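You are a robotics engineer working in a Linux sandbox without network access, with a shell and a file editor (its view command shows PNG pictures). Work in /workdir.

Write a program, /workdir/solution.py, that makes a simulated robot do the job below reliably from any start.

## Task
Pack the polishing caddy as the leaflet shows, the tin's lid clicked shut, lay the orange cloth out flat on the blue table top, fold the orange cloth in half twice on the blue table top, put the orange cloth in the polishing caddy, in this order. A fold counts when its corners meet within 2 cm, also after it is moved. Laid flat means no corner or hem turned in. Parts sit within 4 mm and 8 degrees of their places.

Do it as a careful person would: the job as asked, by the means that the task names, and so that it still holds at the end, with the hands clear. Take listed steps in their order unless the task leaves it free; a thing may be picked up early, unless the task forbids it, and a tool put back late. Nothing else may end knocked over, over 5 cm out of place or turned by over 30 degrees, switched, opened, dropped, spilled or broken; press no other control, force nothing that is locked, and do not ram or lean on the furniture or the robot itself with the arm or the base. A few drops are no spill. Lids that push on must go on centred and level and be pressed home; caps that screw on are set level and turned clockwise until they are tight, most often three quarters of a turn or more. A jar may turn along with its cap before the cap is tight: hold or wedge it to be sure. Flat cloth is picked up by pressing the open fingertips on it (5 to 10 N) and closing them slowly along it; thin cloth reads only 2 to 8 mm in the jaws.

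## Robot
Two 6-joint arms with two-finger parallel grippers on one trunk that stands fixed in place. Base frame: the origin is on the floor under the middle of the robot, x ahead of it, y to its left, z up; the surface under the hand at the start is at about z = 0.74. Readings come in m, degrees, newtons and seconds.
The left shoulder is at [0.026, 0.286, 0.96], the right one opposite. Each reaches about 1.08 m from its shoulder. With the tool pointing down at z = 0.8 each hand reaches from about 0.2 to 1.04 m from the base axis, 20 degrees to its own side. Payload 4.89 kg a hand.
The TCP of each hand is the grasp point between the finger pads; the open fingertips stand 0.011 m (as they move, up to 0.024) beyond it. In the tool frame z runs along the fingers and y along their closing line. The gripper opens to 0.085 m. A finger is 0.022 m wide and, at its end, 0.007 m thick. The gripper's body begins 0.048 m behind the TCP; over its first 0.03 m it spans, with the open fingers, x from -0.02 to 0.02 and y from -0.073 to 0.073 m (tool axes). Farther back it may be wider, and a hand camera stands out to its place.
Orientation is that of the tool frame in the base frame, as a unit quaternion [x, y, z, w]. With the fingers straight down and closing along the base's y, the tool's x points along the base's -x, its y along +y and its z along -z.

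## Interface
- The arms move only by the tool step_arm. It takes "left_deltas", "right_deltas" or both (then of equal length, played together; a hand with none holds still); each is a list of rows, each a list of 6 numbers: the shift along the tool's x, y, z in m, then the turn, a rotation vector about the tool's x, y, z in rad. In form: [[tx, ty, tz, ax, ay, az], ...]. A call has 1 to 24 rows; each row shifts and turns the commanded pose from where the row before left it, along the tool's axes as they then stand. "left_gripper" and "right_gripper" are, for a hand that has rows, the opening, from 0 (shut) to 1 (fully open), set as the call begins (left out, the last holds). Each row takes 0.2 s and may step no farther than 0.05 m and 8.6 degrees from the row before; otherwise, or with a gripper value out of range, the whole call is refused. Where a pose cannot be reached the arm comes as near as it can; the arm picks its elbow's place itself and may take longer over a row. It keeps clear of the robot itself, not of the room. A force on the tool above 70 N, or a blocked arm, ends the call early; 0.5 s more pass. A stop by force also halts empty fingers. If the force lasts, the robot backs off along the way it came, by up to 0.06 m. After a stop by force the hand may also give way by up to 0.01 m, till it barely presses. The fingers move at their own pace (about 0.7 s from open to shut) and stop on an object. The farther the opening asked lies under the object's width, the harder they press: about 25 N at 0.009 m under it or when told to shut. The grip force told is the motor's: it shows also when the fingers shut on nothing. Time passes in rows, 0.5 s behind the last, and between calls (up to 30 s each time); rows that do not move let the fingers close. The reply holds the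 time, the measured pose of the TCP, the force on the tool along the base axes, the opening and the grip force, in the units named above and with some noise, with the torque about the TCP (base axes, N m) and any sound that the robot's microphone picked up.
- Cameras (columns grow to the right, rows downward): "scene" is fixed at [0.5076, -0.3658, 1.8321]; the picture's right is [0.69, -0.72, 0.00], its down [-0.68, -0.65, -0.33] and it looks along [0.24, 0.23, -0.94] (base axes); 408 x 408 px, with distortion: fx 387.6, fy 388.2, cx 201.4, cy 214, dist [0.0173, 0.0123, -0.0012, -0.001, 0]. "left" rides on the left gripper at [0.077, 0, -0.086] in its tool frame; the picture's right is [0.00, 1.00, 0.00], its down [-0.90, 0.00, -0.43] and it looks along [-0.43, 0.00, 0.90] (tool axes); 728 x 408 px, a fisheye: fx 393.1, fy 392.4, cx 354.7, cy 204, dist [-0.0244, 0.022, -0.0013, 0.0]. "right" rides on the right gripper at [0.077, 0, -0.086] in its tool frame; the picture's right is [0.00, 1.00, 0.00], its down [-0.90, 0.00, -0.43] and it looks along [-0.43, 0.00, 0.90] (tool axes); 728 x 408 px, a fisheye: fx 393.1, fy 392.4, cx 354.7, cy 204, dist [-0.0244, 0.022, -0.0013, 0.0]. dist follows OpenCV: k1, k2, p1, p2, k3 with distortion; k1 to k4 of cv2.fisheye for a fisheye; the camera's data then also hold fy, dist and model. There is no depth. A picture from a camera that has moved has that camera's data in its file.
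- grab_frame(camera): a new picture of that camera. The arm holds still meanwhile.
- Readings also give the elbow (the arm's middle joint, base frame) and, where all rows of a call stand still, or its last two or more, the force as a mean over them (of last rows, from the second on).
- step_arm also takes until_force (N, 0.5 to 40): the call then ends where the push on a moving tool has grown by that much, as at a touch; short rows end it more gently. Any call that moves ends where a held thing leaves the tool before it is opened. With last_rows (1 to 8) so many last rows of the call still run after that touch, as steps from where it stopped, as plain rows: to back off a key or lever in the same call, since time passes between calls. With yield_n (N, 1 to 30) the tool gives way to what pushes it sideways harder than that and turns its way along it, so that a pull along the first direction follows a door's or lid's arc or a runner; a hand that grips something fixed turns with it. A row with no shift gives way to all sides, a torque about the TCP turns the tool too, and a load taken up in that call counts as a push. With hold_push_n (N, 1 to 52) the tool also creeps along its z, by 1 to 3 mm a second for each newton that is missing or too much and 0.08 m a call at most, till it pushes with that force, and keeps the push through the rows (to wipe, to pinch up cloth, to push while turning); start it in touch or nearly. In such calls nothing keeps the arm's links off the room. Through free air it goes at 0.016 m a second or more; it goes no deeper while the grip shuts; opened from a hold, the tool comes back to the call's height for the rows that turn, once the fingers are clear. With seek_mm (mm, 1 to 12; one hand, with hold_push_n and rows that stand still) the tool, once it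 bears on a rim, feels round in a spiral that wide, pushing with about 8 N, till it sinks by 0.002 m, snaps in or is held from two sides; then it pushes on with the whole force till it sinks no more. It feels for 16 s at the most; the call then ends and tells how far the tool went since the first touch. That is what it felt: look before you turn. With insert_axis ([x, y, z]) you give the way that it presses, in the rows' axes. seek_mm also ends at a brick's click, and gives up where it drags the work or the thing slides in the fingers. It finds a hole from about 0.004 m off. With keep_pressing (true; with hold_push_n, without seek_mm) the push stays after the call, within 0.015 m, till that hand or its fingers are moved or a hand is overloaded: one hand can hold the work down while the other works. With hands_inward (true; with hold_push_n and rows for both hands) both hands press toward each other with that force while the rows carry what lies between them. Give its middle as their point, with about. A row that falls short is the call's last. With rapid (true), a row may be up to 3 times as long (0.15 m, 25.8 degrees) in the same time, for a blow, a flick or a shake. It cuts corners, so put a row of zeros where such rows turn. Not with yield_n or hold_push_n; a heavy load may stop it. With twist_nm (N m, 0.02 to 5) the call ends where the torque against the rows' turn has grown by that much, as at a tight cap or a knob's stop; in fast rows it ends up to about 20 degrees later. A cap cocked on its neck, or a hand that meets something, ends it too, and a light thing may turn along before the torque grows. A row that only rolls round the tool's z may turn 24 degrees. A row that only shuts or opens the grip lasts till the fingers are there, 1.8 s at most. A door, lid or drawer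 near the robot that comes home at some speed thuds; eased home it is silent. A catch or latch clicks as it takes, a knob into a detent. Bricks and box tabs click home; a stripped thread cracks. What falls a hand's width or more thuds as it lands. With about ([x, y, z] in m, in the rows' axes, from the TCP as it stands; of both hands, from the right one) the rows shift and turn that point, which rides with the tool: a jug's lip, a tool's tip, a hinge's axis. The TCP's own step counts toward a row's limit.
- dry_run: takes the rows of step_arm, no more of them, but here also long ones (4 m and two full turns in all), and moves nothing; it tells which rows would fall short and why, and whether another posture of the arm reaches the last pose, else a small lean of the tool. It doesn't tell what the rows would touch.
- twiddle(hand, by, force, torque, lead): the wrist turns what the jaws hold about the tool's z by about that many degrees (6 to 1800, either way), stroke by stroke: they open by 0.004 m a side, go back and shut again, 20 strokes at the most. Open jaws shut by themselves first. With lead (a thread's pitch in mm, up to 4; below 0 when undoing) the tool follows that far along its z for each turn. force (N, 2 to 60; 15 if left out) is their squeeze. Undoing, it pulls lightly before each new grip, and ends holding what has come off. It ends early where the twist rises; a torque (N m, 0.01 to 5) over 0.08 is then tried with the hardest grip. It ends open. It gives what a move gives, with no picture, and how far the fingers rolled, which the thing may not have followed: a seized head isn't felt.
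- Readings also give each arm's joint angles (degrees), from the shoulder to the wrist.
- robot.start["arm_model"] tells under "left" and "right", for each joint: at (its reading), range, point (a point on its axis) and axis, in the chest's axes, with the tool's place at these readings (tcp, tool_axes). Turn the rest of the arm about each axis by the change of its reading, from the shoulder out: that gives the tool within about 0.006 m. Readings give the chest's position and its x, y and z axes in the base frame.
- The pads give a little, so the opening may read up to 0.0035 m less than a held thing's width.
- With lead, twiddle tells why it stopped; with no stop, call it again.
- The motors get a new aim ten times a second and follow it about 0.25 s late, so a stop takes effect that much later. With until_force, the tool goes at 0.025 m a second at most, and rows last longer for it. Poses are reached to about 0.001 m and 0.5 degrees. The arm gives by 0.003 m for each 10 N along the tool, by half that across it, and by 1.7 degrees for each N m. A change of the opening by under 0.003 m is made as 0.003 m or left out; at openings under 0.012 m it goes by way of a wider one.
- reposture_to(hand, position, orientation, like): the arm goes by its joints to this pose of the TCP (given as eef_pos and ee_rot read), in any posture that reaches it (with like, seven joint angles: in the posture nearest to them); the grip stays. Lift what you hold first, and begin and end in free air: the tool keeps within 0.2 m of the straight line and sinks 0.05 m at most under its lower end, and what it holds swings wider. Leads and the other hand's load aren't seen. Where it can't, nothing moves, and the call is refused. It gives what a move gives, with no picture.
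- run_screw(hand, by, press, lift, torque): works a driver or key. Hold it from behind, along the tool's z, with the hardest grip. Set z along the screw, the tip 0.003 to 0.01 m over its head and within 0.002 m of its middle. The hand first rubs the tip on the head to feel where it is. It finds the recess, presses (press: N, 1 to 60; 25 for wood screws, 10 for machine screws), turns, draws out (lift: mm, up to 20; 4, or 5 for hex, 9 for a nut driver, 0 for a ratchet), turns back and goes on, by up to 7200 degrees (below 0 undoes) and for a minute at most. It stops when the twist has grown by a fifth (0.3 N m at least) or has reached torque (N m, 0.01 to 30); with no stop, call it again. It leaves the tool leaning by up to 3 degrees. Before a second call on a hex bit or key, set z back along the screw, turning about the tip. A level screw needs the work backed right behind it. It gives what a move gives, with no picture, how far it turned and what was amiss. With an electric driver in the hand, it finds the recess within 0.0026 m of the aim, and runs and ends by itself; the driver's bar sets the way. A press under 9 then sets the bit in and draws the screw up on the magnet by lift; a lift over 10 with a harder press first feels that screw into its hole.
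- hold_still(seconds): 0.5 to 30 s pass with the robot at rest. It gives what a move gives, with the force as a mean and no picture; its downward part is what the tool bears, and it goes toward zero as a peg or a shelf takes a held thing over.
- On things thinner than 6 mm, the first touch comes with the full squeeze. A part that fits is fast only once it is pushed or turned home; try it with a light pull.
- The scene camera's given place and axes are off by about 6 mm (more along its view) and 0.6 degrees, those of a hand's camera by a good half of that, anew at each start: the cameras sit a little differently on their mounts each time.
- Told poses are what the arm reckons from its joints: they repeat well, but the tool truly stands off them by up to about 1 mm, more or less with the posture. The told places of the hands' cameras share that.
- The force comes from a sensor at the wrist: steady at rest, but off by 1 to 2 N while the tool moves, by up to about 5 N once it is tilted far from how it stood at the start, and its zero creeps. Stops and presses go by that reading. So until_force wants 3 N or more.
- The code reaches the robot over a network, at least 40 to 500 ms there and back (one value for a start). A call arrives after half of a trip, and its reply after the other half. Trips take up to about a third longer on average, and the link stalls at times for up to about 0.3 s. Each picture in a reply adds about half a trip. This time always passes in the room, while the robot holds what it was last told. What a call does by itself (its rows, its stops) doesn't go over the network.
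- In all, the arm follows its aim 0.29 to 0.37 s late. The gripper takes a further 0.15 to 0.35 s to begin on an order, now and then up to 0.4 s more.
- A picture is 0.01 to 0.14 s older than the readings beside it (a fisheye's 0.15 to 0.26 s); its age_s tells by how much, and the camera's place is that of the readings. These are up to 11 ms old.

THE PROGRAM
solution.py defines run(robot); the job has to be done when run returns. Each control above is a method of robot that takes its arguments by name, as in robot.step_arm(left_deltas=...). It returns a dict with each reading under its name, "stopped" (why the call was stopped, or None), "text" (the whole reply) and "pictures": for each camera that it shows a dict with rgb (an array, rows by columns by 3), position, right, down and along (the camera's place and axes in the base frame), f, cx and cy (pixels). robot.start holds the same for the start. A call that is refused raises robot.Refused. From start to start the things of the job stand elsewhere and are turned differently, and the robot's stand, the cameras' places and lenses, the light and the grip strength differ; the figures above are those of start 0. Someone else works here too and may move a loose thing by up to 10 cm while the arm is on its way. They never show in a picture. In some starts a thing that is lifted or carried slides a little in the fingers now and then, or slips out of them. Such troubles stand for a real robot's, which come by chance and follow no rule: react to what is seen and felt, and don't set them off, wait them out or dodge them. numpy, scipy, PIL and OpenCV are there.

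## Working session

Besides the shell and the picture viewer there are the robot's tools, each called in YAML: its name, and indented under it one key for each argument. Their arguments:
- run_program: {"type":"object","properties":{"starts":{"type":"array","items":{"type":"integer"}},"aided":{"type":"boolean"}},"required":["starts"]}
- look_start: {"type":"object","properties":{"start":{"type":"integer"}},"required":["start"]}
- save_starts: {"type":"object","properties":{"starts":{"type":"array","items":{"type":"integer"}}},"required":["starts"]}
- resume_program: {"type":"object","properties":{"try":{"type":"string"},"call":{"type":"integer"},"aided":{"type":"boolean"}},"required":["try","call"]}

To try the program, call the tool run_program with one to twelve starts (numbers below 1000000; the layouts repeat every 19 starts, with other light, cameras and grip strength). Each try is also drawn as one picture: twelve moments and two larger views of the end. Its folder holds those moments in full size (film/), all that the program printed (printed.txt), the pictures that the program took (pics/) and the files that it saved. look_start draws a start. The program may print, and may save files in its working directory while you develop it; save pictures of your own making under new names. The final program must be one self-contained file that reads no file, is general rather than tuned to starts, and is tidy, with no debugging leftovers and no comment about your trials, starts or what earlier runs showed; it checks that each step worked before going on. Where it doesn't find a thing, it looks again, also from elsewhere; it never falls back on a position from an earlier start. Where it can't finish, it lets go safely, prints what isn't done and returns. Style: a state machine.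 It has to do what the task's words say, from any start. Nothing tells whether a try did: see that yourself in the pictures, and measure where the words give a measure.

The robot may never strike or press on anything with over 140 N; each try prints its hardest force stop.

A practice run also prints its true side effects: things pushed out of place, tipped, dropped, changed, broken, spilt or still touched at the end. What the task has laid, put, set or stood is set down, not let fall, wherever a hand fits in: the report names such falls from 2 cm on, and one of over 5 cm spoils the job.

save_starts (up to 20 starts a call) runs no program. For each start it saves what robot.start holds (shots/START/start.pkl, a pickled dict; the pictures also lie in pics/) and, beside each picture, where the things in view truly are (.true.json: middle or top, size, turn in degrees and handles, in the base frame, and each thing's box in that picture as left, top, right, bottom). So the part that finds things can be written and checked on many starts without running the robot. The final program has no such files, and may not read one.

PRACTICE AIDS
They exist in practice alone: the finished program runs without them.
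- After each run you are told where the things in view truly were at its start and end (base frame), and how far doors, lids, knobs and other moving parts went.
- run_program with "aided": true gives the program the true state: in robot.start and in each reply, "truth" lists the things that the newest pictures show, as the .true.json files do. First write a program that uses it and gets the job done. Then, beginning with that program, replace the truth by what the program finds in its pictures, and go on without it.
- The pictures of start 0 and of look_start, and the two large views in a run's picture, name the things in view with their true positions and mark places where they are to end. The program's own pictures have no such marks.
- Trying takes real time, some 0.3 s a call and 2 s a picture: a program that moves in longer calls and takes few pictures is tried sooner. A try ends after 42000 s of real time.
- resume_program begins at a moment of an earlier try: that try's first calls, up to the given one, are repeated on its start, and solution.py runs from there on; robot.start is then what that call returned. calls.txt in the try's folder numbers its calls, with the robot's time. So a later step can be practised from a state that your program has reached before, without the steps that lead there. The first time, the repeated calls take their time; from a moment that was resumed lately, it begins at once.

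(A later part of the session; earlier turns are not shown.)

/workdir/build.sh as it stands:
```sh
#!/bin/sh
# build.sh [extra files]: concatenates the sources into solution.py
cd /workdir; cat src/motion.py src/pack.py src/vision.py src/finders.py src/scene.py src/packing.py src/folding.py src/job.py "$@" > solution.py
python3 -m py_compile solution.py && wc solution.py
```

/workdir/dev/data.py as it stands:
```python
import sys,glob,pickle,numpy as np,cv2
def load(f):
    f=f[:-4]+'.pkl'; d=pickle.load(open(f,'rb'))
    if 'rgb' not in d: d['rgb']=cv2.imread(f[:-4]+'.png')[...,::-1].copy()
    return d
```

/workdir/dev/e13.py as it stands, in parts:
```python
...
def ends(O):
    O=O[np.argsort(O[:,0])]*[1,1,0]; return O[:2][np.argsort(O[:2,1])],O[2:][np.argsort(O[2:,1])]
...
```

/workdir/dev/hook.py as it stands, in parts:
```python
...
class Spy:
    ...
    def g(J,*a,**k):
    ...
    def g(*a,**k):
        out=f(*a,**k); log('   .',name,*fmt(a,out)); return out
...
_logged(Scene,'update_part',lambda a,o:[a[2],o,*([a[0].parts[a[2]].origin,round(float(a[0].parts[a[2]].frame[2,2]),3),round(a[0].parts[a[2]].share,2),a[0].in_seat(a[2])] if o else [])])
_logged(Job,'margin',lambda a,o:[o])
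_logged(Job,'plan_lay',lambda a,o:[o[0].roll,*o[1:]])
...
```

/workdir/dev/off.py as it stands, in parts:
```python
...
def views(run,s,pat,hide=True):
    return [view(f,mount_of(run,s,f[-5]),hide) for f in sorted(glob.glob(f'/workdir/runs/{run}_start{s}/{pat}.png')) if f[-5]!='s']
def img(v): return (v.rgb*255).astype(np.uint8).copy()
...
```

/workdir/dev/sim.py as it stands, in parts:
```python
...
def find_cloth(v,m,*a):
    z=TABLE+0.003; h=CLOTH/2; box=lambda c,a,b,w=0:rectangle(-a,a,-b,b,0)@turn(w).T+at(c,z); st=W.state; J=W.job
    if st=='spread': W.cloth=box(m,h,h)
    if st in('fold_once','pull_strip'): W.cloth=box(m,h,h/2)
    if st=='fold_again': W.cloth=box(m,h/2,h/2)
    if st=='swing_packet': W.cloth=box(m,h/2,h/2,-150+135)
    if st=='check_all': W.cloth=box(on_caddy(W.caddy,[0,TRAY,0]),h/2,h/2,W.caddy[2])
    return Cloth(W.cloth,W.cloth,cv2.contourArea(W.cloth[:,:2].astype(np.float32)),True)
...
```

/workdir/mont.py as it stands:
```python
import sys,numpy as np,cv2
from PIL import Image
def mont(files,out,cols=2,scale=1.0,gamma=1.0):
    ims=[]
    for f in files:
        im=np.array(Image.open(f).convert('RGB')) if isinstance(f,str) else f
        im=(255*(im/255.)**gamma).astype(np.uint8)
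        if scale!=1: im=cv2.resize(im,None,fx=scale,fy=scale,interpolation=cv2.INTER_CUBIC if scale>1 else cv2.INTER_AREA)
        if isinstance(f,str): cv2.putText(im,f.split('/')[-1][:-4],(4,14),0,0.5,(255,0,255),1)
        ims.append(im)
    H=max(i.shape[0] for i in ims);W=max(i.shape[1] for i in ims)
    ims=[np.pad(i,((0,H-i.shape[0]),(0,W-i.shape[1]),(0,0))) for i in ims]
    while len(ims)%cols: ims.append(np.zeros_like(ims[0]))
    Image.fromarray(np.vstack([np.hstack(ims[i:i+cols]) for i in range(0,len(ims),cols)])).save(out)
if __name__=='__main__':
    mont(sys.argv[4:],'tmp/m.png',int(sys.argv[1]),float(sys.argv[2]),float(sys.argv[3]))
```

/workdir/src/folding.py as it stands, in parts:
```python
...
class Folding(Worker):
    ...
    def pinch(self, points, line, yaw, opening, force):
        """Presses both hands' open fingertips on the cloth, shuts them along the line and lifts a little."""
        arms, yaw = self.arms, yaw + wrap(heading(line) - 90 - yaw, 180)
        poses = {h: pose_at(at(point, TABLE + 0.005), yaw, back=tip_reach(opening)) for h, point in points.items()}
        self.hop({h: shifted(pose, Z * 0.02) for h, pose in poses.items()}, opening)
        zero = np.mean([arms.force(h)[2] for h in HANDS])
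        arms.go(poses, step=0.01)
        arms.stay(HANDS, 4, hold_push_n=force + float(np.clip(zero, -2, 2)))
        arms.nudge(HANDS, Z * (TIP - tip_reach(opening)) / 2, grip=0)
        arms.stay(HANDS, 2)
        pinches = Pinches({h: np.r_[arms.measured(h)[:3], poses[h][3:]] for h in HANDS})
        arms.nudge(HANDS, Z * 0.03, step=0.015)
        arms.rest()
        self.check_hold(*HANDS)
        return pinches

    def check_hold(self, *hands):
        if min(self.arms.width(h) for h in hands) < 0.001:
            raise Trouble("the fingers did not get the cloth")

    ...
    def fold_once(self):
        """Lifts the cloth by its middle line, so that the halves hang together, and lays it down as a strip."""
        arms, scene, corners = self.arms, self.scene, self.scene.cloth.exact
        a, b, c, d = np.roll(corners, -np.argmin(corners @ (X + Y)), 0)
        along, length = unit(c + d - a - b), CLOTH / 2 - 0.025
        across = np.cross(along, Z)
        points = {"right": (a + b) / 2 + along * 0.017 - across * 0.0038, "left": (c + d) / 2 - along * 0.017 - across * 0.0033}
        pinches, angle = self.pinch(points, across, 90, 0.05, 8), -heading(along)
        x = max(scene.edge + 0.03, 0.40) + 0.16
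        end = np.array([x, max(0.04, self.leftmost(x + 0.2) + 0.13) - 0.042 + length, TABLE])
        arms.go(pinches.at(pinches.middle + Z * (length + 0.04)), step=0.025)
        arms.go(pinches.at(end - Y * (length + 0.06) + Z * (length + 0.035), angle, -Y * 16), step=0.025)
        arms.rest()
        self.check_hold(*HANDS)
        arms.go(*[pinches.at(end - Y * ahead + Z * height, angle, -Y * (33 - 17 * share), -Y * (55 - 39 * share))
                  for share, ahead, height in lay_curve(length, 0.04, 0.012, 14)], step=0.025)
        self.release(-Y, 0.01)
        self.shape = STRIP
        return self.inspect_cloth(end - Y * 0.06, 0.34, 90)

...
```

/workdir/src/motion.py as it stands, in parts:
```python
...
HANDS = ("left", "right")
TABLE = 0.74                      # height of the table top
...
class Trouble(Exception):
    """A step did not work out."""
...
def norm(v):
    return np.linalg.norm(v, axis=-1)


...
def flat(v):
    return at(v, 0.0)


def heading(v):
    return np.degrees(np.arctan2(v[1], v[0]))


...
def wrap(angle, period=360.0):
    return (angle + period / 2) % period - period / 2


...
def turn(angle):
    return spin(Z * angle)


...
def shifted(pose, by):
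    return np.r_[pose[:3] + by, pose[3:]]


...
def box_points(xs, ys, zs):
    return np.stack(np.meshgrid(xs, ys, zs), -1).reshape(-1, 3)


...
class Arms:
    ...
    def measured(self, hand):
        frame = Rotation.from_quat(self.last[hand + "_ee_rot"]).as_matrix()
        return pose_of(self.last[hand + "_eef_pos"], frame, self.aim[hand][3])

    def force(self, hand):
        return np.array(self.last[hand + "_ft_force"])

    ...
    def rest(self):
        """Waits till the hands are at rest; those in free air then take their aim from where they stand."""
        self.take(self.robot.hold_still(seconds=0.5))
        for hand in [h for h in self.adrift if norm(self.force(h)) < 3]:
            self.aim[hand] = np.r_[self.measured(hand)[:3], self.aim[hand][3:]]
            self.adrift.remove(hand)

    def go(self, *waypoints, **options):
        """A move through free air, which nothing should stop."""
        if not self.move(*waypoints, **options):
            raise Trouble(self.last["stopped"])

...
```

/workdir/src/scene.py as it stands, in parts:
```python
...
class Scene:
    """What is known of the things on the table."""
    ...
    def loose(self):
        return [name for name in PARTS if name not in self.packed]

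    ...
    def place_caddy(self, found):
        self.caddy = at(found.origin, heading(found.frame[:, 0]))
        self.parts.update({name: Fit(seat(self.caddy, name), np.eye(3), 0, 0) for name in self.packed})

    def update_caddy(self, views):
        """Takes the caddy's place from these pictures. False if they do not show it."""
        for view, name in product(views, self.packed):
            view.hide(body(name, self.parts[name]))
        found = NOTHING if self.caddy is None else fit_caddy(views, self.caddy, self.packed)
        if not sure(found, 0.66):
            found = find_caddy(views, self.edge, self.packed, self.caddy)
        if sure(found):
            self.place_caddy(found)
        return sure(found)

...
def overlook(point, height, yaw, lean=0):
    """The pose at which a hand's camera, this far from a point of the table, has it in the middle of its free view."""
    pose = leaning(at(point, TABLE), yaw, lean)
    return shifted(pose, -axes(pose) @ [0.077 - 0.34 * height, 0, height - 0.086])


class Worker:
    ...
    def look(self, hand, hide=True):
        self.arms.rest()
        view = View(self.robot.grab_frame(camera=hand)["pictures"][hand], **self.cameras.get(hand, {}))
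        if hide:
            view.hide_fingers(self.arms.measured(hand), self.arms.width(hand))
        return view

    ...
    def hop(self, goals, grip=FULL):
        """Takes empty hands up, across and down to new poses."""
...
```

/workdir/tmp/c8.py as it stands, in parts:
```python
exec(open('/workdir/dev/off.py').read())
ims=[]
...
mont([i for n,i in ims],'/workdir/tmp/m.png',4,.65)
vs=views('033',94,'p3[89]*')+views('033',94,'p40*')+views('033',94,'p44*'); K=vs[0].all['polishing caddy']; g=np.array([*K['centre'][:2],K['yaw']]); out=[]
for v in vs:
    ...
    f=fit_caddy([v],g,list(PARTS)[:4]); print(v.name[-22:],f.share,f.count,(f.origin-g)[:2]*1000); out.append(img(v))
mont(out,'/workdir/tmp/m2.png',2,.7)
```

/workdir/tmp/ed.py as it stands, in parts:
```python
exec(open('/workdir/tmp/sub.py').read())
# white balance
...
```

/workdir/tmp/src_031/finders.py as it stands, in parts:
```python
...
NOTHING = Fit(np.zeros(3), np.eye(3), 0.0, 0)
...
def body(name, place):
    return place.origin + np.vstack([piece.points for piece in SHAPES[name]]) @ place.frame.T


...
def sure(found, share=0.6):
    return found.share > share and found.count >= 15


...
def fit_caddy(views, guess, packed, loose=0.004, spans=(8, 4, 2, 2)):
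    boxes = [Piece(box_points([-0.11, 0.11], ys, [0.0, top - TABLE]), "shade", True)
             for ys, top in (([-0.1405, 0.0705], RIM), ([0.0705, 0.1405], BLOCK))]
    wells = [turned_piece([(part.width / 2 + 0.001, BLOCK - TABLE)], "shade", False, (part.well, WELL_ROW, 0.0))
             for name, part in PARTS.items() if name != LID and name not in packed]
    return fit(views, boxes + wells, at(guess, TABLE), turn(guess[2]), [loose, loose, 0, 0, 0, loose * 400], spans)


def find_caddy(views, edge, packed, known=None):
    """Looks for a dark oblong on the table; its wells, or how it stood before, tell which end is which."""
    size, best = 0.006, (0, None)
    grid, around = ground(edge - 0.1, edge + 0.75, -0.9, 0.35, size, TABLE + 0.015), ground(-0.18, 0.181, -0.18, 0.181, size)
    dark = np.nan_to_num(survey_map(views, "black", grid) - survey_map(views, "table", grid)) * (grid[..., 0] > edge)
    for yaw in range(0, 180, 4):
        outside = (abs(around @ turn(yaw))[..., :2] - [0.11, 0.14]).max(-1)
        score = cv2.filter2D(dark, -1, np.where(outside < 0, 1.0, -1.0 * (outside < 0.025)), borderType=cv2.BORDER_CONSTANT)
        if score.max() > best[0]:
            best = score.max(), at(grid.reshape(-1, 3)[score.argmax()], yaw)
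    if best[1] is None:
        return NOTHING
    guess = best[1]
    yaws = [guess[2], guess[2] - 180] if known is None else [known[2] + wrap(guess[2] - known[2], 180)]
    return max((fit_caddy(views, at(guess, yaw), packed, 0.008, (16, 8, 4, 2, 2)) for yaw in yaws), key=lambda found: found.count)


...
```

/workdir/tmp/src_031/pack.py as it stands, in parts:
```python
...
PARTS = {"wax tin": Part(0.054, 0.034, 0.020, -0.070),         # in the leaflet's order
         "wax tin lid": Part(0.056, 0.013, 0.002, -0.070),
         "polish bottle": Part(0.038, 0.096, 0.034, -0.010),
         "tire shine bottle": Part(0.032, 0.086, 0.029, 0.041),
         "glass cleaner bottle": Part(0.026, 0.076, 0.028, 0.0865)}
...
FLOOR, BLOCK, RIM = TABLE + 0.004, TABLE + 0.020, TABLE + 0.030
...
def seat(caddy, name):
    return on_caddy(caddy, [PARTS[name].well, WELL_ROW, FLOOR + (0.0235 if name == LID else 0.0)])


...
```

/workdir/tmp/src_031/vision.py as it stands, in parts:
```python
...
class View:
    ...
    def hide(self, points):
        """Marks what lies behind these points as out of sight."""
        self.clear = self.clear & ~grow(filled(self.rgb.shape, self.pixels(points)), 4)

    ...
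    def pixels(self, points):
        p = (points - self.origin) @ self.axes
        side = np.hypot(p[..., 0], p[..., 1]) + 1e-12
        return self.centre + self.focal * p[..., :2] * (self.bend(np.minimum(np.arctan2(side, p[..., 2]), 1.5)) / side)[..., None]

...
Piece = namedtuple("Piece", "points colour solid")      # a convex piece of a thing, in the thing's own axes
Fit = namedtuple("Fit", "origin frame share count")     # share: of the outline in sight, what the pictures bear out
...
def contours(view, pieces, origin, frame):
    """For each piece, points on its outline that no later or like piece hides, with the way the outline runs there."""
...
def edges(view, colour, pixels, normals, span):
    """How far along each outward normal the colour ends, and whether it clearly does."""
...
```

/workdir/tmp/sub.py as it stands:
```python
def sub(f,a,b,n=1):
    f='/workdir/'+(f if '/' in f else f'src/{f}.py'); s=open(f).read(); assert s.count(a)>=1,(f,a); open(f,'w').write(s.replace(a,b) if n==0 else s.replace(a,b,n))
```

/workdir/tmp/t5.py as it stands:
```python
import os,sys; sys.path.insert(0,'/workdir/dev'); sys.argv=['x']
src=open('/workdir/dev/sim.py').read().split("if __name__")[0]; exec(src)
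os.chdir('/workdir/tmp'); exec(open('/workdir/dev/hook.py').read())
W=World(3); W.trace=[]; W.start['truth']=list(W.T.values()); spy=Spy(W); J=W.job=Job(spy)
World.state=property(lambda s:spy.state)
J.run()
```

```bash
cd /workdir; cat > tmp/c9.py <<'E'
exec(open('/workdir/dev/off.py').read())
out=[]
for v in views('033',94,'p38*')+views('033',94,'p44*'):
    K=v.all['polishing caddy']; g=np.array([*K['centre'][:2],K['yaw']])
    for n in PARTS: v.hide(body(n,Fit(seat(g,n),np.eye(3),0,0)))
    f=fit_caddy([v],g,list(PARTS)[:4]); im=img(v); im[~v.clear]//=2
    boxes = [Piece(box_points([-0.11, 0.11], ys, [0.0, top - TABLE]), "shade", True) for ys, top in (([-0.1405, 0.0705], RIM), ([0.0705, 0.1405], BLOCK))]
    for c,p,w in contours(v,boxes,f.origin,f.frame):
        px=v.pixels(f.origin+p@f.frame.T); al=v.pixels(f.origin+(p+1e-4*w)@f.frame.T)-px; nn=al[:,::-1]*[1,-1]/norm(al)[:,None]
        o,cl,s=edges(v,c,px,nn,2)
        for q,a,b,d in zip(px,o,cl,s): cv2.circle(im,tuple(np.round(q).astype(int).tolist()),1,(0,0,255) if not d else (255,0,0) if not b else (0,255,0) if abs(a)<1.3 else (255,255,0),-1)
    print(f.share,f.count); out.append(im)
mont(out,'/workdir/tmp/m2.png',2,.9)
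E
python3 tmp/c9.py
```

```text
0.6060606060606061 60
0.9895833333333334 95
```

View /workdir/tmp/m2.png

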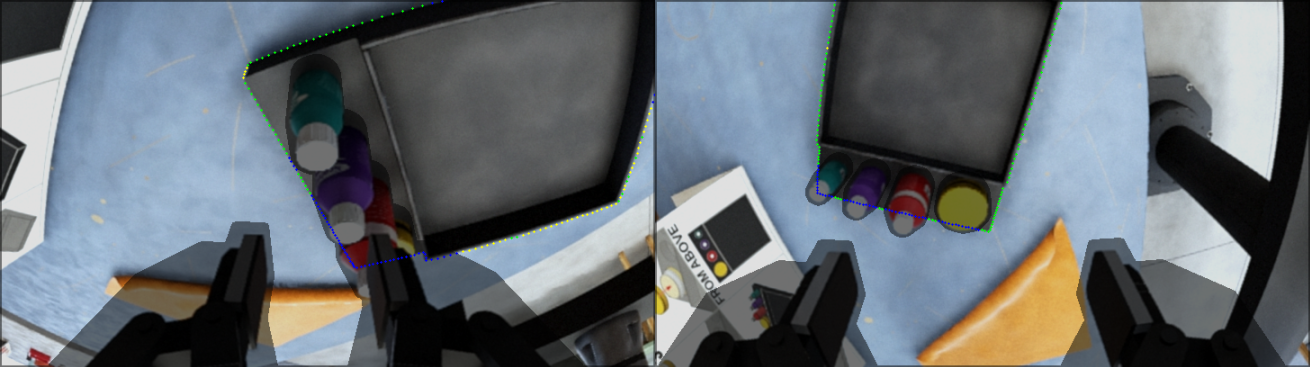

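```bash
cd /workdir; python3 - <<'E'
exec(open('/workdir/tmp/sub.py').read())
sub('finders','''    for yaw in range(0, 180, 4):
        outside''','''    for yaw in np.arange(0, 180, 4) if known is None else known[2] + np.arange(-36, 37, 4):
        outside''')
sub('finders','''    yaws = [guess[2], guess[2] - 180] if known is None else [known[2] + wrap(guess[2] - known[2], 180)]
''','''    yaws = [guess[2], guess[2] - 180] if known is None else [guess[2]]
''')
sub('scene','''        found = NOTHING if self.caddy is None else fit_caddy(views, self.caddy, self.packed)
        if not sure(found, 0.66):
            found = find_caddy(views, self.edge, self.packed, self.caddy)
''','''        if self.caddy is None:
            found = find_caddy(views, self.edge, self.packed)
        else:
            found = fit_caddy(views, self.caddy, self.packed)
            if not sure(found, 0.66):
                maybe_filled = self.packed + self.loose()[:1]
                found = max(found, find_caddy(views, self.edge, maybe_filled, self.caddy), key=lambda f: f.count * f.share ** 2)
''')
sub('folding','''        zero = np.mean([arms.force(h)[2] for h in HANDS])
        arms.go(poses, step=0.01)
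''','''        arms.rest()
        zero = np.mean([arms.force(h)[2] for h in HANDS])
        arms.go({h: shifted(pose, flat(arms.aim[h] - arms.measured(h))) for h, pose in poses.items()}, step=0.01)
''')
sub('folding','''    def check_hold(self''','''    def hem_middles(self, ends, yaw):
        """Each hand looks at a hem from over its middle, where the errors at its two ends cancel."""
        self.hop({h: overlook(pair.mean(0), 0.32, yaw) for h, pair in ends.items()}, 0.04)
        middles = {}
        for hand, pair in ends.items():
            cloth = find_cloth([self.look(hand)], pair.mean(0))
            seen = cloth and np.array([cloth.exact[np.argmin(norm(cloth.exact - end))] for end in pair])
            if cloth is None or norm(seen - pair).max() > 0.02:
                raise Trouble("the cloth is not where it was")
            middles[hand] = seen.mean(0)
        return middles

    def check_hold(self''')
sub('folding','''        across = np.cross(along, Z)
        points = {"right": (a + b) / 2 + along * 0.017 - across * 0.0038, "left": (c + d) / 2 - along * 0.017 - across * 0.0033}
''','''        across, middles = np.cross(along, Z), self.hem_middles({"right": np.array([a, b]), "left": np.array([c, d])}, heading(along))
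        points = {"right": middles["right"] + along * 0.017 - across * 0.004, "left": middles["left"] - along * 0.017 - across * 0.0054}
''')
E
cat >> tmp/c9.py <<'E'
exec(open('/workdir/src/scene.py').read().split('# ---------------------------------------------------------------- looking')[0])
for pat in ('p38*','p39*','p40*','p4[2468]*_r'):
  for sh in ((0,0,0),(.06,-.05,10)):
    vs=views('033',94,pat); S=Scene(); S.edge=.41; S.packed=list(PARTS)[:4]; S.place_caddy(Fit(g+sh,turn(g[2]+sh[2]),0,0)); print(pat,sh,S.update_caddy(vs),(S.caddy-g)*[1000,1000,1])
E
python3 tmp/c9.py; grep -n "def find_cloth" -A8 dev/sim.py | head -3; sed -i "s/^_logged(Job,'margin'/_logged(Job,'hem_middles',lambda a,o:[mm(o['right'][:2]),mm(o['left'][:2])])\n_logged(Job,'margin'/" dev/hook.py; sed -i "s/    if st in('fold_once','pull_strip'): W.cloth/    if st=='pull_strip' or st=='fold_once' and J.shape==STRIP: W.cloth/" dev/sim.py; python3 dev/sim.py 0 2 7 11 | cut -c1-150
```

```text
0.6060606060606061 60
0.9895833333333334 95
p38* (0, 0, 0) True [ 3.14 -0.31 -0.23]
p38* (0.06, -0.05, 10) False [ 60. -50.  10.]
p39* (0, 0, 0) True [0.3  0.65 0.2 ]
p39* (0.06, -0.05, 10) True [0.28 0.6  0.22]
p40* (0, 0, 0) True [0.72 1.07 0.39]
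p40* (0.06, -0.05, 10) True [0.73 1.08 0.4 ]
p4[2468]*_r (0, 0, 0) True [0.09 0.78 0.43]
p4[2468]*_r (0.06, -0.05, 10) True [0.11 0.69 0.42]
57:def find_cloth(v,m,*a):
58-    z=TABLE+0.003; h=CLOTH/2; box=lambda c,a,b,w=0:rectangle(-a,a,-b,b,0)@turn(w).T+at(c,z); st=W.state; J=W.job
59-    if st=='spread': W.cloth=box(m,h,h)
0 edge 0.51 t 416 pics 44 (np.float64(0.016), 'fetch', 'right') [] fetchR10 insert(1.7s) fetchR30 fetchR0 insert(1.0s) fetchL0 set_do fetchR0 insert(1
2 edge 0.31 t 408 pics 44 (np.float64(0.016), 'fetch', 'right') [] fetchR0 fetchR0 fetchR20 insert(2.0s) fetchR10 fetchL0 set_do fetchR0 fetch inspec 
7 edge 0.51 t 441 pics 47 (np.float64(0.014), 'fetch', 'right') [] fetchR30 insert(1.4s) fetchL20 set_do fetchR0 fetchR0 insert(1.0s) fetchR0 fetchL0 
11 edge 0.51 t 491 pics 53 (np.float64(0.015), 'check_all', 'right') [] fetchL0 set_do fetchR0 fetchL0 set_do fetchR0 fetchL0 set_do fetchR0 fetchL0 s
```

```bash
cd /workdir; ./build.sh dev/hook.py; python3 tmp/t5.py | tail -1; python3 -c "
for s in (94,101,103,104,105,107,108,110,112,113,116,117): print(s, s%19, end='; ')"
```

```text
 1856 11630 95427 solution.py
The job is done.
94 18; 101 6; 103 8; 104 9; 105 10; 107 12; 108 13; 110 15; 112 17; 113 18; 116 2; 117 3; 
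```

run_program:
  starts: [94,96,101,103,104,105,107,108,110,112,116,117]
  aided: true

```text
start 94: the program ran to its end; ended at 462 s after 294 calls; force stops 0; side effects: none; picture: runs/034_start94/film.png
truly, at the start (base frame, m): polishing caddy middle [0.67, -0.4, 0.755], turned -25.0 degrees; wax tin middle [0.701, 0.393, 0.757], turned -87.0 degrees; polish bottle middle [0.714, 0.212, 0.788], turned 151.0 degrees; tire shine bottle middle [0.928, 0.167, 0.783], turned 119.0 degrees; glass cleaner bottle middle [0.861, 0.141, 0.778], turned 24.0 degrees; wax tin lid middle [0.64, 0.299, 0.746], turned -39.0 degrees; orange cloth middle [0.632, -0.019, 0.743], its own corners [[0.487, 0.082, 0.741], [0.536, -0.221, 0.747], [0.606, 0.072, 0.742], [0.791, 0.126, 0.741]], 64% lying open; blue table top top [0.81, -0.07, 0.74], turned -90.0 degrees; polishing caddy top [0.656, -0.431, 0.744], turned -25.0 degrees
truly, at the end (base frame, m): polishing caddy middle [0.671, -0.4, 0.755], turned -25.0 degrees; wax tin middle [0.652, -0.275, 0.761], turned -74.0 degrees; polish bottle middle [0.705, -0.3, 0.792], turned 136.0 degrees; tire shine bottle middle [0.752, -0.321, 0.787], turned 103.0 degrees; glass cleaner bottle middle [0.793, -0.34, 0.782], turned 127.0 degrees; wax tin lid middle [0.652, -0.275, 0.775], turned -9.0 degrees; orange cloth middle [0.643, -0.43, 0.75], its own corners [[0.618, -0.333, 0.75], [0.616, -0.33, 0.748], [0.621, -0.326, 0.746], [0.613, -0.326, 0.746]], 28% lying open; blue table top top [0.81, -0.07, 0.74], turned -90.0 degrees; polishing caddy top [0.656, -0.431, 0.744], turned -25.0 degrees
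The job is done.

start 96: the program ran to its end; ended at 461 s after 289 calls; force stops 0; side effects: none; picture: runs/034_start96/film.png
truly, at the start (base frame, m): polishing caddy middle [0.699, -0.376, 0.755], turned 5.0 degrees; wax tin middle [0.526, 0.288, 0.757], turned -88.0 degrees; polish bottle middle [0.538, 0.153, 0.788], turned -120.0 degrees; tire shine bottle middle [0.725, 0.394, 0.783], turned -28.0 degrees; glass cleaner bottle middle [0.89, 0.328, 0.778], turned 91.0 degrees; wax tin lid middle [0.708, 0.238, 0.746], turned -127.0 degrees; orange cloth middle [0.615, -0.025, 0.743], its own corners [[0.468, 0.074, 0.741], [0.521, -0.228, 0.747], [0.588, 0.065, 0.742], [0.772, 0.122, 0.741]], 64% lying open; blue table top top [0.86, -0.07, 0.74], turned -90.0 degrees; polishing caddy top [0.702, -0.41, 0.744], turned 5.0 degrees; caddy leaflet middle [1.004, -0.39, 0.873], turned -108.0 degrees
truly, at the end (base frame, m): polishing caddy middle [0.699, -0.376, 0.755], turned 5.0 degrees; wax tin middle [0.621, -0.279, 0.761], turned -30.0 degrees; polish bottle middle [0.681, -0.273, 0.792], turned -135.0 degrees; tire shine bottle middle [0.73, -0.27, 0.787], turned -42.0 degrees; glass cleaner bottle middle [0.775, -0.265, 0.782], turned 62.0 degrees; wax tin lid middle [0.621, -0.279, 0.775], turned 144.0 degrees; orange cloth middle [0.69, -0.415, 0.75], its own corners [[0.621, -0.341, 0.753], [0.62, -0.339, 0.75], [0.623, -0.334, 0.75], [0.621, -0.339, 0.748]], 26% lying open; blue table top top [0.86, -0.07, 0.74], turned -90.0 degrees; polishing caddy top [0.702, -0.41, 0.744], turned 5.0 degrees
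The job is done.

start 101: the program ran to its end; ended at 619 s after 311 calls; force stops 0; side effects: none; picture: runs/034_start101/film.png
truly, at the start (base frame, m): polishing caddy middle [0.648, -0.296, 0.755], turned 157.0 degrees; wax tin middle [0.66, 0.492, 0.757], turned -57.0 degrees; polish bottle middle [0.444, 0.236, 0.788], turned -131.0 degrees; tire shine bottle middle [0.418, 0.472, 0.783], turned -104.0 degrees; glass cleaner bottle middle [0.453, 0.312, 0.778], turned -75.0 degrees; wax tin lid middle [0.592, 0.376, 0.746], turned -62.0 degrees; orange cloth middle [0.532, 0.081, 0.743], its own corners [[0.386, 0.182, 0.741], [0.436, -0.121, 0.747], [0.506, 0.172, 0.742], [0.691, 0.226, 0.741]], 64% lying open; blue table top top [0.71, 0.03, 0.74], turned -90.0 degrees; polishing caddy top [0.661, -0.265, 0.744], turned 157.0 degrees; caddy leaflet middle [0.951, -0.158, 0.873], turned -83.0 degrees
truly, at the end (base frame, m): polishing caddy middle [0.649, -0.296, 0.755], turned 158.0 degrees; wax tin middle [0.675, -0.418, 0.761], turned -40.0 degrees; polish bottle middle [0.618, -0.396, 0.792], turned -171.0 degrees; tire shine bottle middle [0.572, -0.377, 0.787], turned -129.0 degrees; glass cleaner bottle middle [0.529, -0.361, 0.782], turned -105.0 degrees; wax tin lid middle [0.675, -0.418, 0.775], turned -47.0 degrees; orange cloth middle [0.657, -0.259, 0.755], its own corners [[0.607, -0.175, 0.749], [0.604, -0.174, 0.747], [0.607, -0.17, 0.746], [0.608, -0.178, 0.745]], 23% lying open; blue table top top [0.71, 0.03, 0.74], turned -90.0 degrees; polishing caddy top [0.662, -0.264, 0.744], turned 158.0 degrees
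insert failed: stopped in row 5 (right hand): the held thing left the tool; the commanded pose is now the measured one
The job is done.

start 103: the program ran to its end; ended at 403 s after 250 calls; force stops 0; side effects: none; picture: runs/034_start103/film.png
truly, at the start (base frame, m): polishing caddy middle [0.796, -0.263, 0.755], turned 1.0 degrees; wax tin middle [0.663, 0.201, 0.757], turned 36.0 degrees; polish bottle middle [0.769, 0.218, 0.788], turned -45.0 degrees; tire shine bottle middle [0.548, 0.161, 0.783], turned -10.0 degrees; glass cleaner bottle middle [0.553, 0.284, 0.778], turned -72.0 degrees; wax tin lid middle [0.601, 0.42, 0.746], turned -1.0 degrees; orange cloth middle [0.732, 0.031, 0.743], its own corners [[0.587, 0.132, 0.741], [0.636, -0.172, 0.747], [0.706, 0.122, 0.742], [0.891, 0.175, 0.741]], 64% lying open; blue table top top [0.91, -0.02, 0.74], turned -90.0 degrees; polishing caddy top [0.797, -0.297, 0.744], turned 1.0 degrees
truly, at the end (base frame, m): polishing caddy middle [0.796, -0.263, 0.755], turned 1.0 degrees; wax tin middle [0.726, -0.158, 0.761], turned 95.0 degrees; polish bottle middle [0.784, -0.157, 0.792], turned -59.0 degrees; tire shine bottle middle [0.836, -0.157, 0.787], turned -33.0 degrees; glass cleaner bottle middle [0.881, -0.156, 0.782], turned -87.0 degrees; wax tin lid middle [0.726, -0.158, 0.775], turned 44.0 degrees; orange cloth middle [0.79, -0.299, 0.75], its own corners [[0.723, -0.23, 0.75], [0.72, -0.227, 0.748], [0.723, -0.217, 0.747], [0.727, -0.218, 0.745]], 27% lying open; blue table top top [0.91, -0.02, 0.74], turned -90.0 degrees; polishing caddy top [0.797, -0.297, 0.744], turned 1.0 degrees
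The job is done.

start 104: the program ran to its end; ended at 491 s after 271 calls; force stops 0; side effects: none; picture: runs/034_start104/film.png
truly, at the start (base frame, m): polishing caddy middle [0.6, -0.446, 0.755], turned -173.0 degrees; wax tin middle [0.56, 0.21, 0.757], turned 1.0 degrees; polish bottle middle [0.868, 0.261, 0.788], turned 35.0 degrees; tire shine bottle middle [0.704, 0.2, 0.783], turned -23.0 degrees; glass cleaner bottle middle [0.751, 0.263, 0.778], turned -99.0 degrees; wax tin lid middle [0.574, 0.411, 0.746], turned -154.0 degrees; orange cloth middle [0.609, 0.028, 0.743], its own corners [[0.465, 0.131, 0.741], [0.511, -0.173, 0.747], [0.585, 0.119, 0.742], [0.77, 0.171, 0.741]], 64% lying open; blue table top top [0.76, -0.07, 0.74], turned -90.0 degrees; polishing caddy top [0.596, -0.412, 0.744], turned -173.0 degrees; caddy leaflet middle [0.938, -0.329, 0.873], turned -98.0 degrees
truly, at the end (base frame, m): polishing caddy middle [0.6, -0.446, 0.755], turned -173.0 degrees; wax tin middle [0.684, -0.539, 0.761], turned 61.0 degrees; polish bottle middle [0.625, -0.548, 0.792], turned 21.0 degrees; tire shine bottle middle [0.574, -0.555, 0.787], turned 8.0 degrees; glass cleaner bottle middle [0.53, -0.561, 0.782], turned -114.0 degrees; wax tin lid middle [0.684, -0.539, 0.775], turned -98.0 degrees; orange cloth middle [0.595, -0.407, 0.755], its own corners [[0.512, -0.355, 0.749], [0.511, -0.353, 0.748], [0.511, -0.35, 0.746], [0.515, -0.356, 0.745]], 24% lying open; blue table top top [0.76, -0.07, 0.74], turned -90.0 degrees; polishing caddy top [0.596, -0.412, 0.744], turned -173.0 degrees
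The job is done.

start 105: the program ran to its end; ended at 497 s after 272 calls; force stops 0; side effects: none; picture: runs/034_start105/film.png
truly, at the start (base frame, m): polishing caddy middle [0.772, -0.531, 0.755], turned 123.0 degrees; wax tin middle [0.734, 0.109, 0.757], turned -112.0 degrees; polish bottle middle [0.917, 0.057, 0.788], turned 28.0 degrees; tire shine bottle middle [0.803, 0.313, 0.783], turned -164.0 degrees; glass cleaner bottle middle [0.849, 0.127, 0.778], turned -73.0 degrees; wax tin lid middle [0.584, 0.25, 0.746], turned -138.0 degrees; orange cloth middle [0.682, -0.069, 0.743], its own corners [[0.537, 0.032, 0.741], [0.586, -0.271, 0.747], [0.656, 0.022, 0.742], [0.841, 0.076, 0.741]], 64% lying open; blue table top top [0.86, -0.12, 0.74], turned -90.0 degrees; polishing caddy top [0.801, -0.512, 0.744], turned 123.0 degrees
truly, at the end (base frame, m): polishing caddy middle [0.772, -0.531, 0.755], turned 123.0 degrees; wax tin middle [0.724, -0.646, 0.761], turned -111.0 degrees; polish bottle middle [0.691, -0.597, 0.792], turned 72.0 degrees; tire shine bottle middle [0.662, -0.553, 0.787], turned 136.0 degrees; glass cleaner bottle middle [0.637, -0.516, 0.782], turned -132.0 degrees; wax tin lid middle [0.724, -0.646, 0.775], turned -123.0 degrees; orange cloth middle [0.794, -0.515, 0.748], its own corners [[0.82, -0.418, 0.75], [0.817, -0.412, 0.749], [0.819, -0.405, 0.747], [0.821, -0.409, 0.745]], 28% lying open; blue table top top [0.86, -0.12, 0.74], turned -90.0 degrees; polishing caddy top [0.801, -0.512, 0.744], turned 123.0 degrees
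The job is done.

start 107: the program ran to its end; ended at 539 s after 269 calls; force stops 0; side effects: none; picture: runs/034_start107/film.png
truly, at the start (base frame, m): polishing caddy middle [0.69, -0.299, 0.755], turned -76.0 degrees; wax tin middle [0.715, 0.409, 0.757], turned 61.0 degrees; polish bottle middle [0.701, 0.301, 0.788], turned 92.0 degrees; tire shine bottle middle [0.624, 0.32, 0.783], turned 17.0 degrees; glass cleaner bottle middle [0.58, 0.41, 0.778], turned -56.0 degrees; wax tin lid middle [0.528, 0.316, 0.746], turned 9.0 degrees; orange cloth middle [0.632, 0.081, 0.743], its own corners [[0.487, 0.182, 0.741], [0.536, -0.122, 0.747], [0.606, 0.172, 0.742], [0.791, 0.225, 0.741]], 64% lying open; blue table top top [0.81, 0.03, 0.74], turned -90.0 degrees; polishing caddy top [0.657, -0.307, 0.744], turned -76.0 degrees; caddy leaflet middle [0.98, -0.133, 0.873], turned -89.0 degrees
truly, at the end (base frame, m): polishing caddy middle [0.691, -0.298, 0.755], turned -76.0 degrees; wax tin middle [0.777, -0.206, 0.761], turned 44.0 degrees; polish bottle middle [0.79, -0.263, 0.792], turned 32.0 degrees; tire shine bottle middle [0.803, -0.313, 0.787], turned 62.0 degrees; glass cleaner bottle middle [0.814, -0.357, 0.782], turned -26.0 degrees; wax tin lid middle [0.777, -0.206, 0.775], turned 12.0 degrees; orange cloth middle [0.664, -0.313, 0.749], its own corners [[0.603, -0.392, 0.75], [0.604, -0.397, 0.748], [0.601, -0.404, 0.747], [0.603, -0.403, 0.745]], 28% lying open; blue table top top [0.81, 0.03, 0.74], turned -90.0 degrees; polishing caddy top [0.658, -0.306, 0.744], turned -76.0 degrees
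The job is done.

start 108: the program ran to its end; ended at 439 s after 268 calls; force stops 0; side effects: none; picture: runs/034_start108/film.png
truly, at the start (base frame, m): polishing caddy middle [0.762, -0.334, 0.755], turned -9.0 degrees; wax tin middle [0.588, 0.237, 0.757], turned 126.0 degrees; polish bottle middle [0.523, 0.318, 0.788], turned -29.0 degrees; tire shine bottle middle [0.583, 0.318, 0.783], turned 179.0 degrees; glass cleaner bottle middle [0.834, 0.385, 0.778], turned -22.0 degrees; wax tin lid middle [0.768, 0.252, 0.746], turned 103.0 degrees; orange cloth middle [0.683, 0.058, 0.743], its own corners [[0.535, 0.156, 0.741], [0.59, -0.147, 0.747], [0.655, 0.147, 0.742], [0.838, 0.206, 0.741]], 64% lying open; blue table top top [0.86, -0.02, 0.74], turned -90.0 degrees; polishing caddy top [0.757, -0.368, 0.744], turned -9.0 degrees
truly, at the end (base frame, m): polishing caddy middle [0.762, -0.334, 0.755], turned -9.0 degrees; wax tin middle [0.711, -0.219, 0.761], turned 107.0 degrees; polish bottle middle [0.769, -0.229, 0.792], turned -29.0 degrees; tire shine bottle middle [0.819, -0.237, 0.787], turned 149.0 degrees; glass cleaner bottle middle [0.865, -0.245, 0.782], turned -53.0 degrees; wax tin lid middle [0.711, -0.219, 0.775], turned 119.0 degrees; orange cloth middle [0.749, -0.367, 0.751], its own corners [[0.688, -0.286, 0.749], [0.686, -0.29, 0.748], [0.692, -0.277, 0.747], [0.696, -0.279, 0.745]], 28% lying open; blue table top top [0.86, -0.02, 0.74], turned -90.0 degrees; polishing caddy top [0.757, -0.368, 0.744], turned -9.0 degrees
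The job is done.

start 110: the program ran to its end; ended at 569 s after 308 calls; force stops 0; side effects: none; picture: runs/034_start110/film.png
truly, at the start (base frame, m): polishing caddy middle [0.714, -0.299, 0.755], turned -33.0 degrees; wax tin middle [0.68, 0.372, 0.757], turned -176.0 degrees; polish bottle middle [0.56, 0.316, 0.788], turned 171.0 degrees; tire shine bottle middle [0.588, 0.258, 0.783], turned -162.0 degrees; glass cleaner bottle middle [0.602, 0.377, 0.778], turned 162.0 degrees; wax tin lid middle [0.748, 0.493, 0.746], turned 10.0 degrees; orange cloth middle [0.682, 0.105, 0.743], its own corners [[0.541, 0.211, 0.741], [0.579, -0.094, 0.747], [0.66, 0.197, 0.742], [0.846, 0.244, 0.741]], 64% lying open; blue table top top [0.81, 0.03, 0.74], turned -90.0 degrees; polishing caddy top [0.695, -0.328, 0.744], turned -33.0 degrees
truly, at the end (base frame, m): polishing caddy middle [0.714, -0.299, 0.755], turned -34.0 degrees; wax tin middle [0.716, -0.173, 0.761], turned -146.0 degrees; polish bottle middle [0.765, -0.206, 0.792], turned 79.0 degrees; tire shine bottle middle [0.806, -0.234, 0.787], turned 158.0 degrees; glass cleaner bottle middle [0.845, -0.259, 0.782], turned -164.0 degrees; wax tin lid middle [0.716, -0.173, 0.775], turned 25.0 degrees; orange cloth middle [0.685, -0.325, 0.752], its own corners [[0.677, -0.23, 0.75], [0.676, -0.227, 0.748], [0.678, -0.216, 0.747], [0.678, -0.22, 0.745]], 27% lying open; blue table top top [0.81, 0.03, 0.74], turned -90.0 degrees; polishing caddy top [0.696, -0.327, 0.744], turned -34.0 degrees
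The job is done.

start 112: the program ran to its end; ended at 580 s after 268 calls; force stops 0; side effects: none; picture: runs/034_start112/film.png
truly, at the start (base frame, m): polishing caddy middle [0.699, -0.493, 0.755], turned 166.0 degrees; wax tin middle [0.484, 0.134, 0.757], turned -130.0 degrees; polish bottle middle [0.674, 0.17, 0.788], turned 68.0 degrees; tire shine bottle middle [0.613, 0.215, 0.783], turned -73.0 degrees; glass cleaner bottle middle [0.533, 0.36, 0.778], turned -32.0 degrees; wax tin lid middle [0.886, 0.215, 0.746], turned 127.0 degrees; orange cloth middle [0.671, -0.03, 0.743], its own corners [[0.524, 0.069, 0.741], [0.578, -0.233, 0.747], [0.644, 0.06, 0.742], [0.827, 0.118, 0.741]], 64% lying open; blue table top top [0.81, -0.07, 0.74], turned -90.0 degrees; polishing caddy top [0.707, -0.46, 0.744], turned 166.0 degrees
truly, at the end (base frame, m): polishing caddy middle [0.7, -0.493, 0.755], turned 167.0 degrees; wax tin middle [0.745, -0.61, 0.761], turned -71.0 degrees; polish bottle middle [0.686, -0.597, 0.792], turned 68.0 degrees; tire shine bottle middle [0.636, -0.586, 0.787], turned -102.0 degrees; glass cleaner bottle middle [0.592, -0.575, 0.782], turned -62.0 degrees; wax tin lid middle [0.745, -0.61, 0.775], turned 157.0 degrees; orange cloth middle [0.701, -0.465, 0.754], its own corners [[0.654, -0.38, 0.75], [0.647, -0.38, 0.748], [0.648, -0.377, 0.746], [0.651, -0.385, 0.745]], 24% lying open; blue table top top [0.81, -0.07, 0.74], turned -90.0 degrees; polishing caddy top [0.708, -0.46, 0.744], turned 167.0 degrees
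The job is done.

start 116: the program ran to its end; ended at 461 s after 270 calls; force stops 0; side effects: none; picture: runs/034_start116/film.png
truly, at the start (base frame, m): polishing caddy middle [0.623, -0.321, 0.755], turned 49.0 degrees; wax tin middle [0.487, 0.24, 0.757], turned -153.0 degrees; polish bottle middle [0.779, 0.235, 0.788], turned -23.0 degrees; tire shine bottle middle [0.774, 0.176, 0.783], turned 100.0 degrees; glass cleaner bottle middle [0.606, 0.449, 0.778], turned 156.0 degrees; wax tin lid middle [0.381, 0.307, 0.746], turned 125.0 degrees; orange cloth middle [0.532, 0.081, 0.743], its own corners [[0.387, 0.182, 0.741], [0.436, -0.122, 0.747], [0.506, 0.172, 0.742], [0.691, 0.225, 0.741]], 64% lying open; blue table top top [0.71, 0.03, 0.74], turned -90.0 degrees; polishing caddy top [0.649, -0.343, 0.744], turned 49.0 degrees; caddy leaflet middle [0.975, -0.158, 0.873], turned -91.0 degrees
truly, at the end (base frame, m): polishing caddy middle [0.623, -0.321, 0.755], turned 49.0 degrees; wax tin middle [0.5, -0.305, 0.761], turned 162.0 degrees; polish bottle middle [0.538, -0.259, 0.792], turned -53.0 degrees; tire shine bottle middle [0.572, -0.22, 0.787], turned -5.0 degrees; glass cleaner bottle middle [0.602, -0.187, 0.782], turned 171.0 degrees; wax tin lid middle [0.5, -0.305, 0.775], turned 80.0 degrees; orange cloth middle [0.646, -0.35, 0.751], its own corners [[0.545, -0.354, 0.749], [0.544, -0.351, 0.748], [0.539, -0.342, 0.747], [0.545, -0.338, 0.745]], 27% lying open; blue table top top [0.71, 0.03, 0.74], turned -90.0 degrees; polishing caddy top [0.649, -0.343, 0.744], turned 49.0 degrees
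The job is done.

start 117: the program ran to its end; ended at 501 s after 309 calls; force stops 0; side effects: none; picture: runs/034_start117/film.png
truly, at the start (base frame, m): polishing caddy middle [0.593, -0.405, 0.755], turned -18.0 degrees; wax tin middle [0.592, 0.236, 0.757], turned -125.0 degrees; polish bottle middle [0.66, 0.149, 0.788], turned 153.0 degrees; tire shine bottle middle [0.724, 0.155, 0.783], turned -27.0 degrees; glass cleaner bottle middle [0.583, 0.358, 0.778], turned -3.0 degrees; wax tin lid middle [0.749, 0.342, 0.746], turned 26.0 degrees; orange cloth middle [0.582, -0.019, 0.743], its own corners [[0.437, 0.082, 0.741], [0.486, -0.222, 0.747], [0.556, 0.072, 0.742], [0.741, 0.125, 0.741]], 64% lying open; blue table top top [0.76, -0.07, 0.74], turned -90.0 degrees; polishing caddy top [0.582, -0.438, 0.744], turned -18.0 degrees; caddy leaflet middle [0.902, -0.336, 0.873], turned -86.0 degrees
truly, at the end (base frame, m): polishing caddy middle [0.593, -0.405, 0.755], turned -18.0 degrees; wax tin middle [0.561, -0.283, 0.761], turned -64.0 degrees; polish bottle middle [0.617, -0.302, 0.792], turned 138.0 degrees; tire shine bottle middle [0.665, -0.318, 0.787], turned -57.0 degrees; glass cleaner bottle middle [0.708, -0.333, 0.782], turned 87.0 degrees; wax tin lid middle [0.561, -0.283, 0.775], turned 56.0 degrees; orange cloth middle [0.574, -0.434, 0.751], its own corners [[0.537, -0.342, 0.751], [0.529, -0.34, 0.748], [0.531, -0.335, 0.746], [0.538, -0.337, 0.745]], 27% lying open; blue table top top [0.76, -0.07, 0.74], turned -90.0 degrees; polishing caddy top [0.582, -0.437, 0.744], turned -18.0 degrees; caddy leaflet middle [0.902, -0.336, 0.873], turned -86.0 degrees
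fetch failed: the wax tin is not in the hand
The job is done.
```

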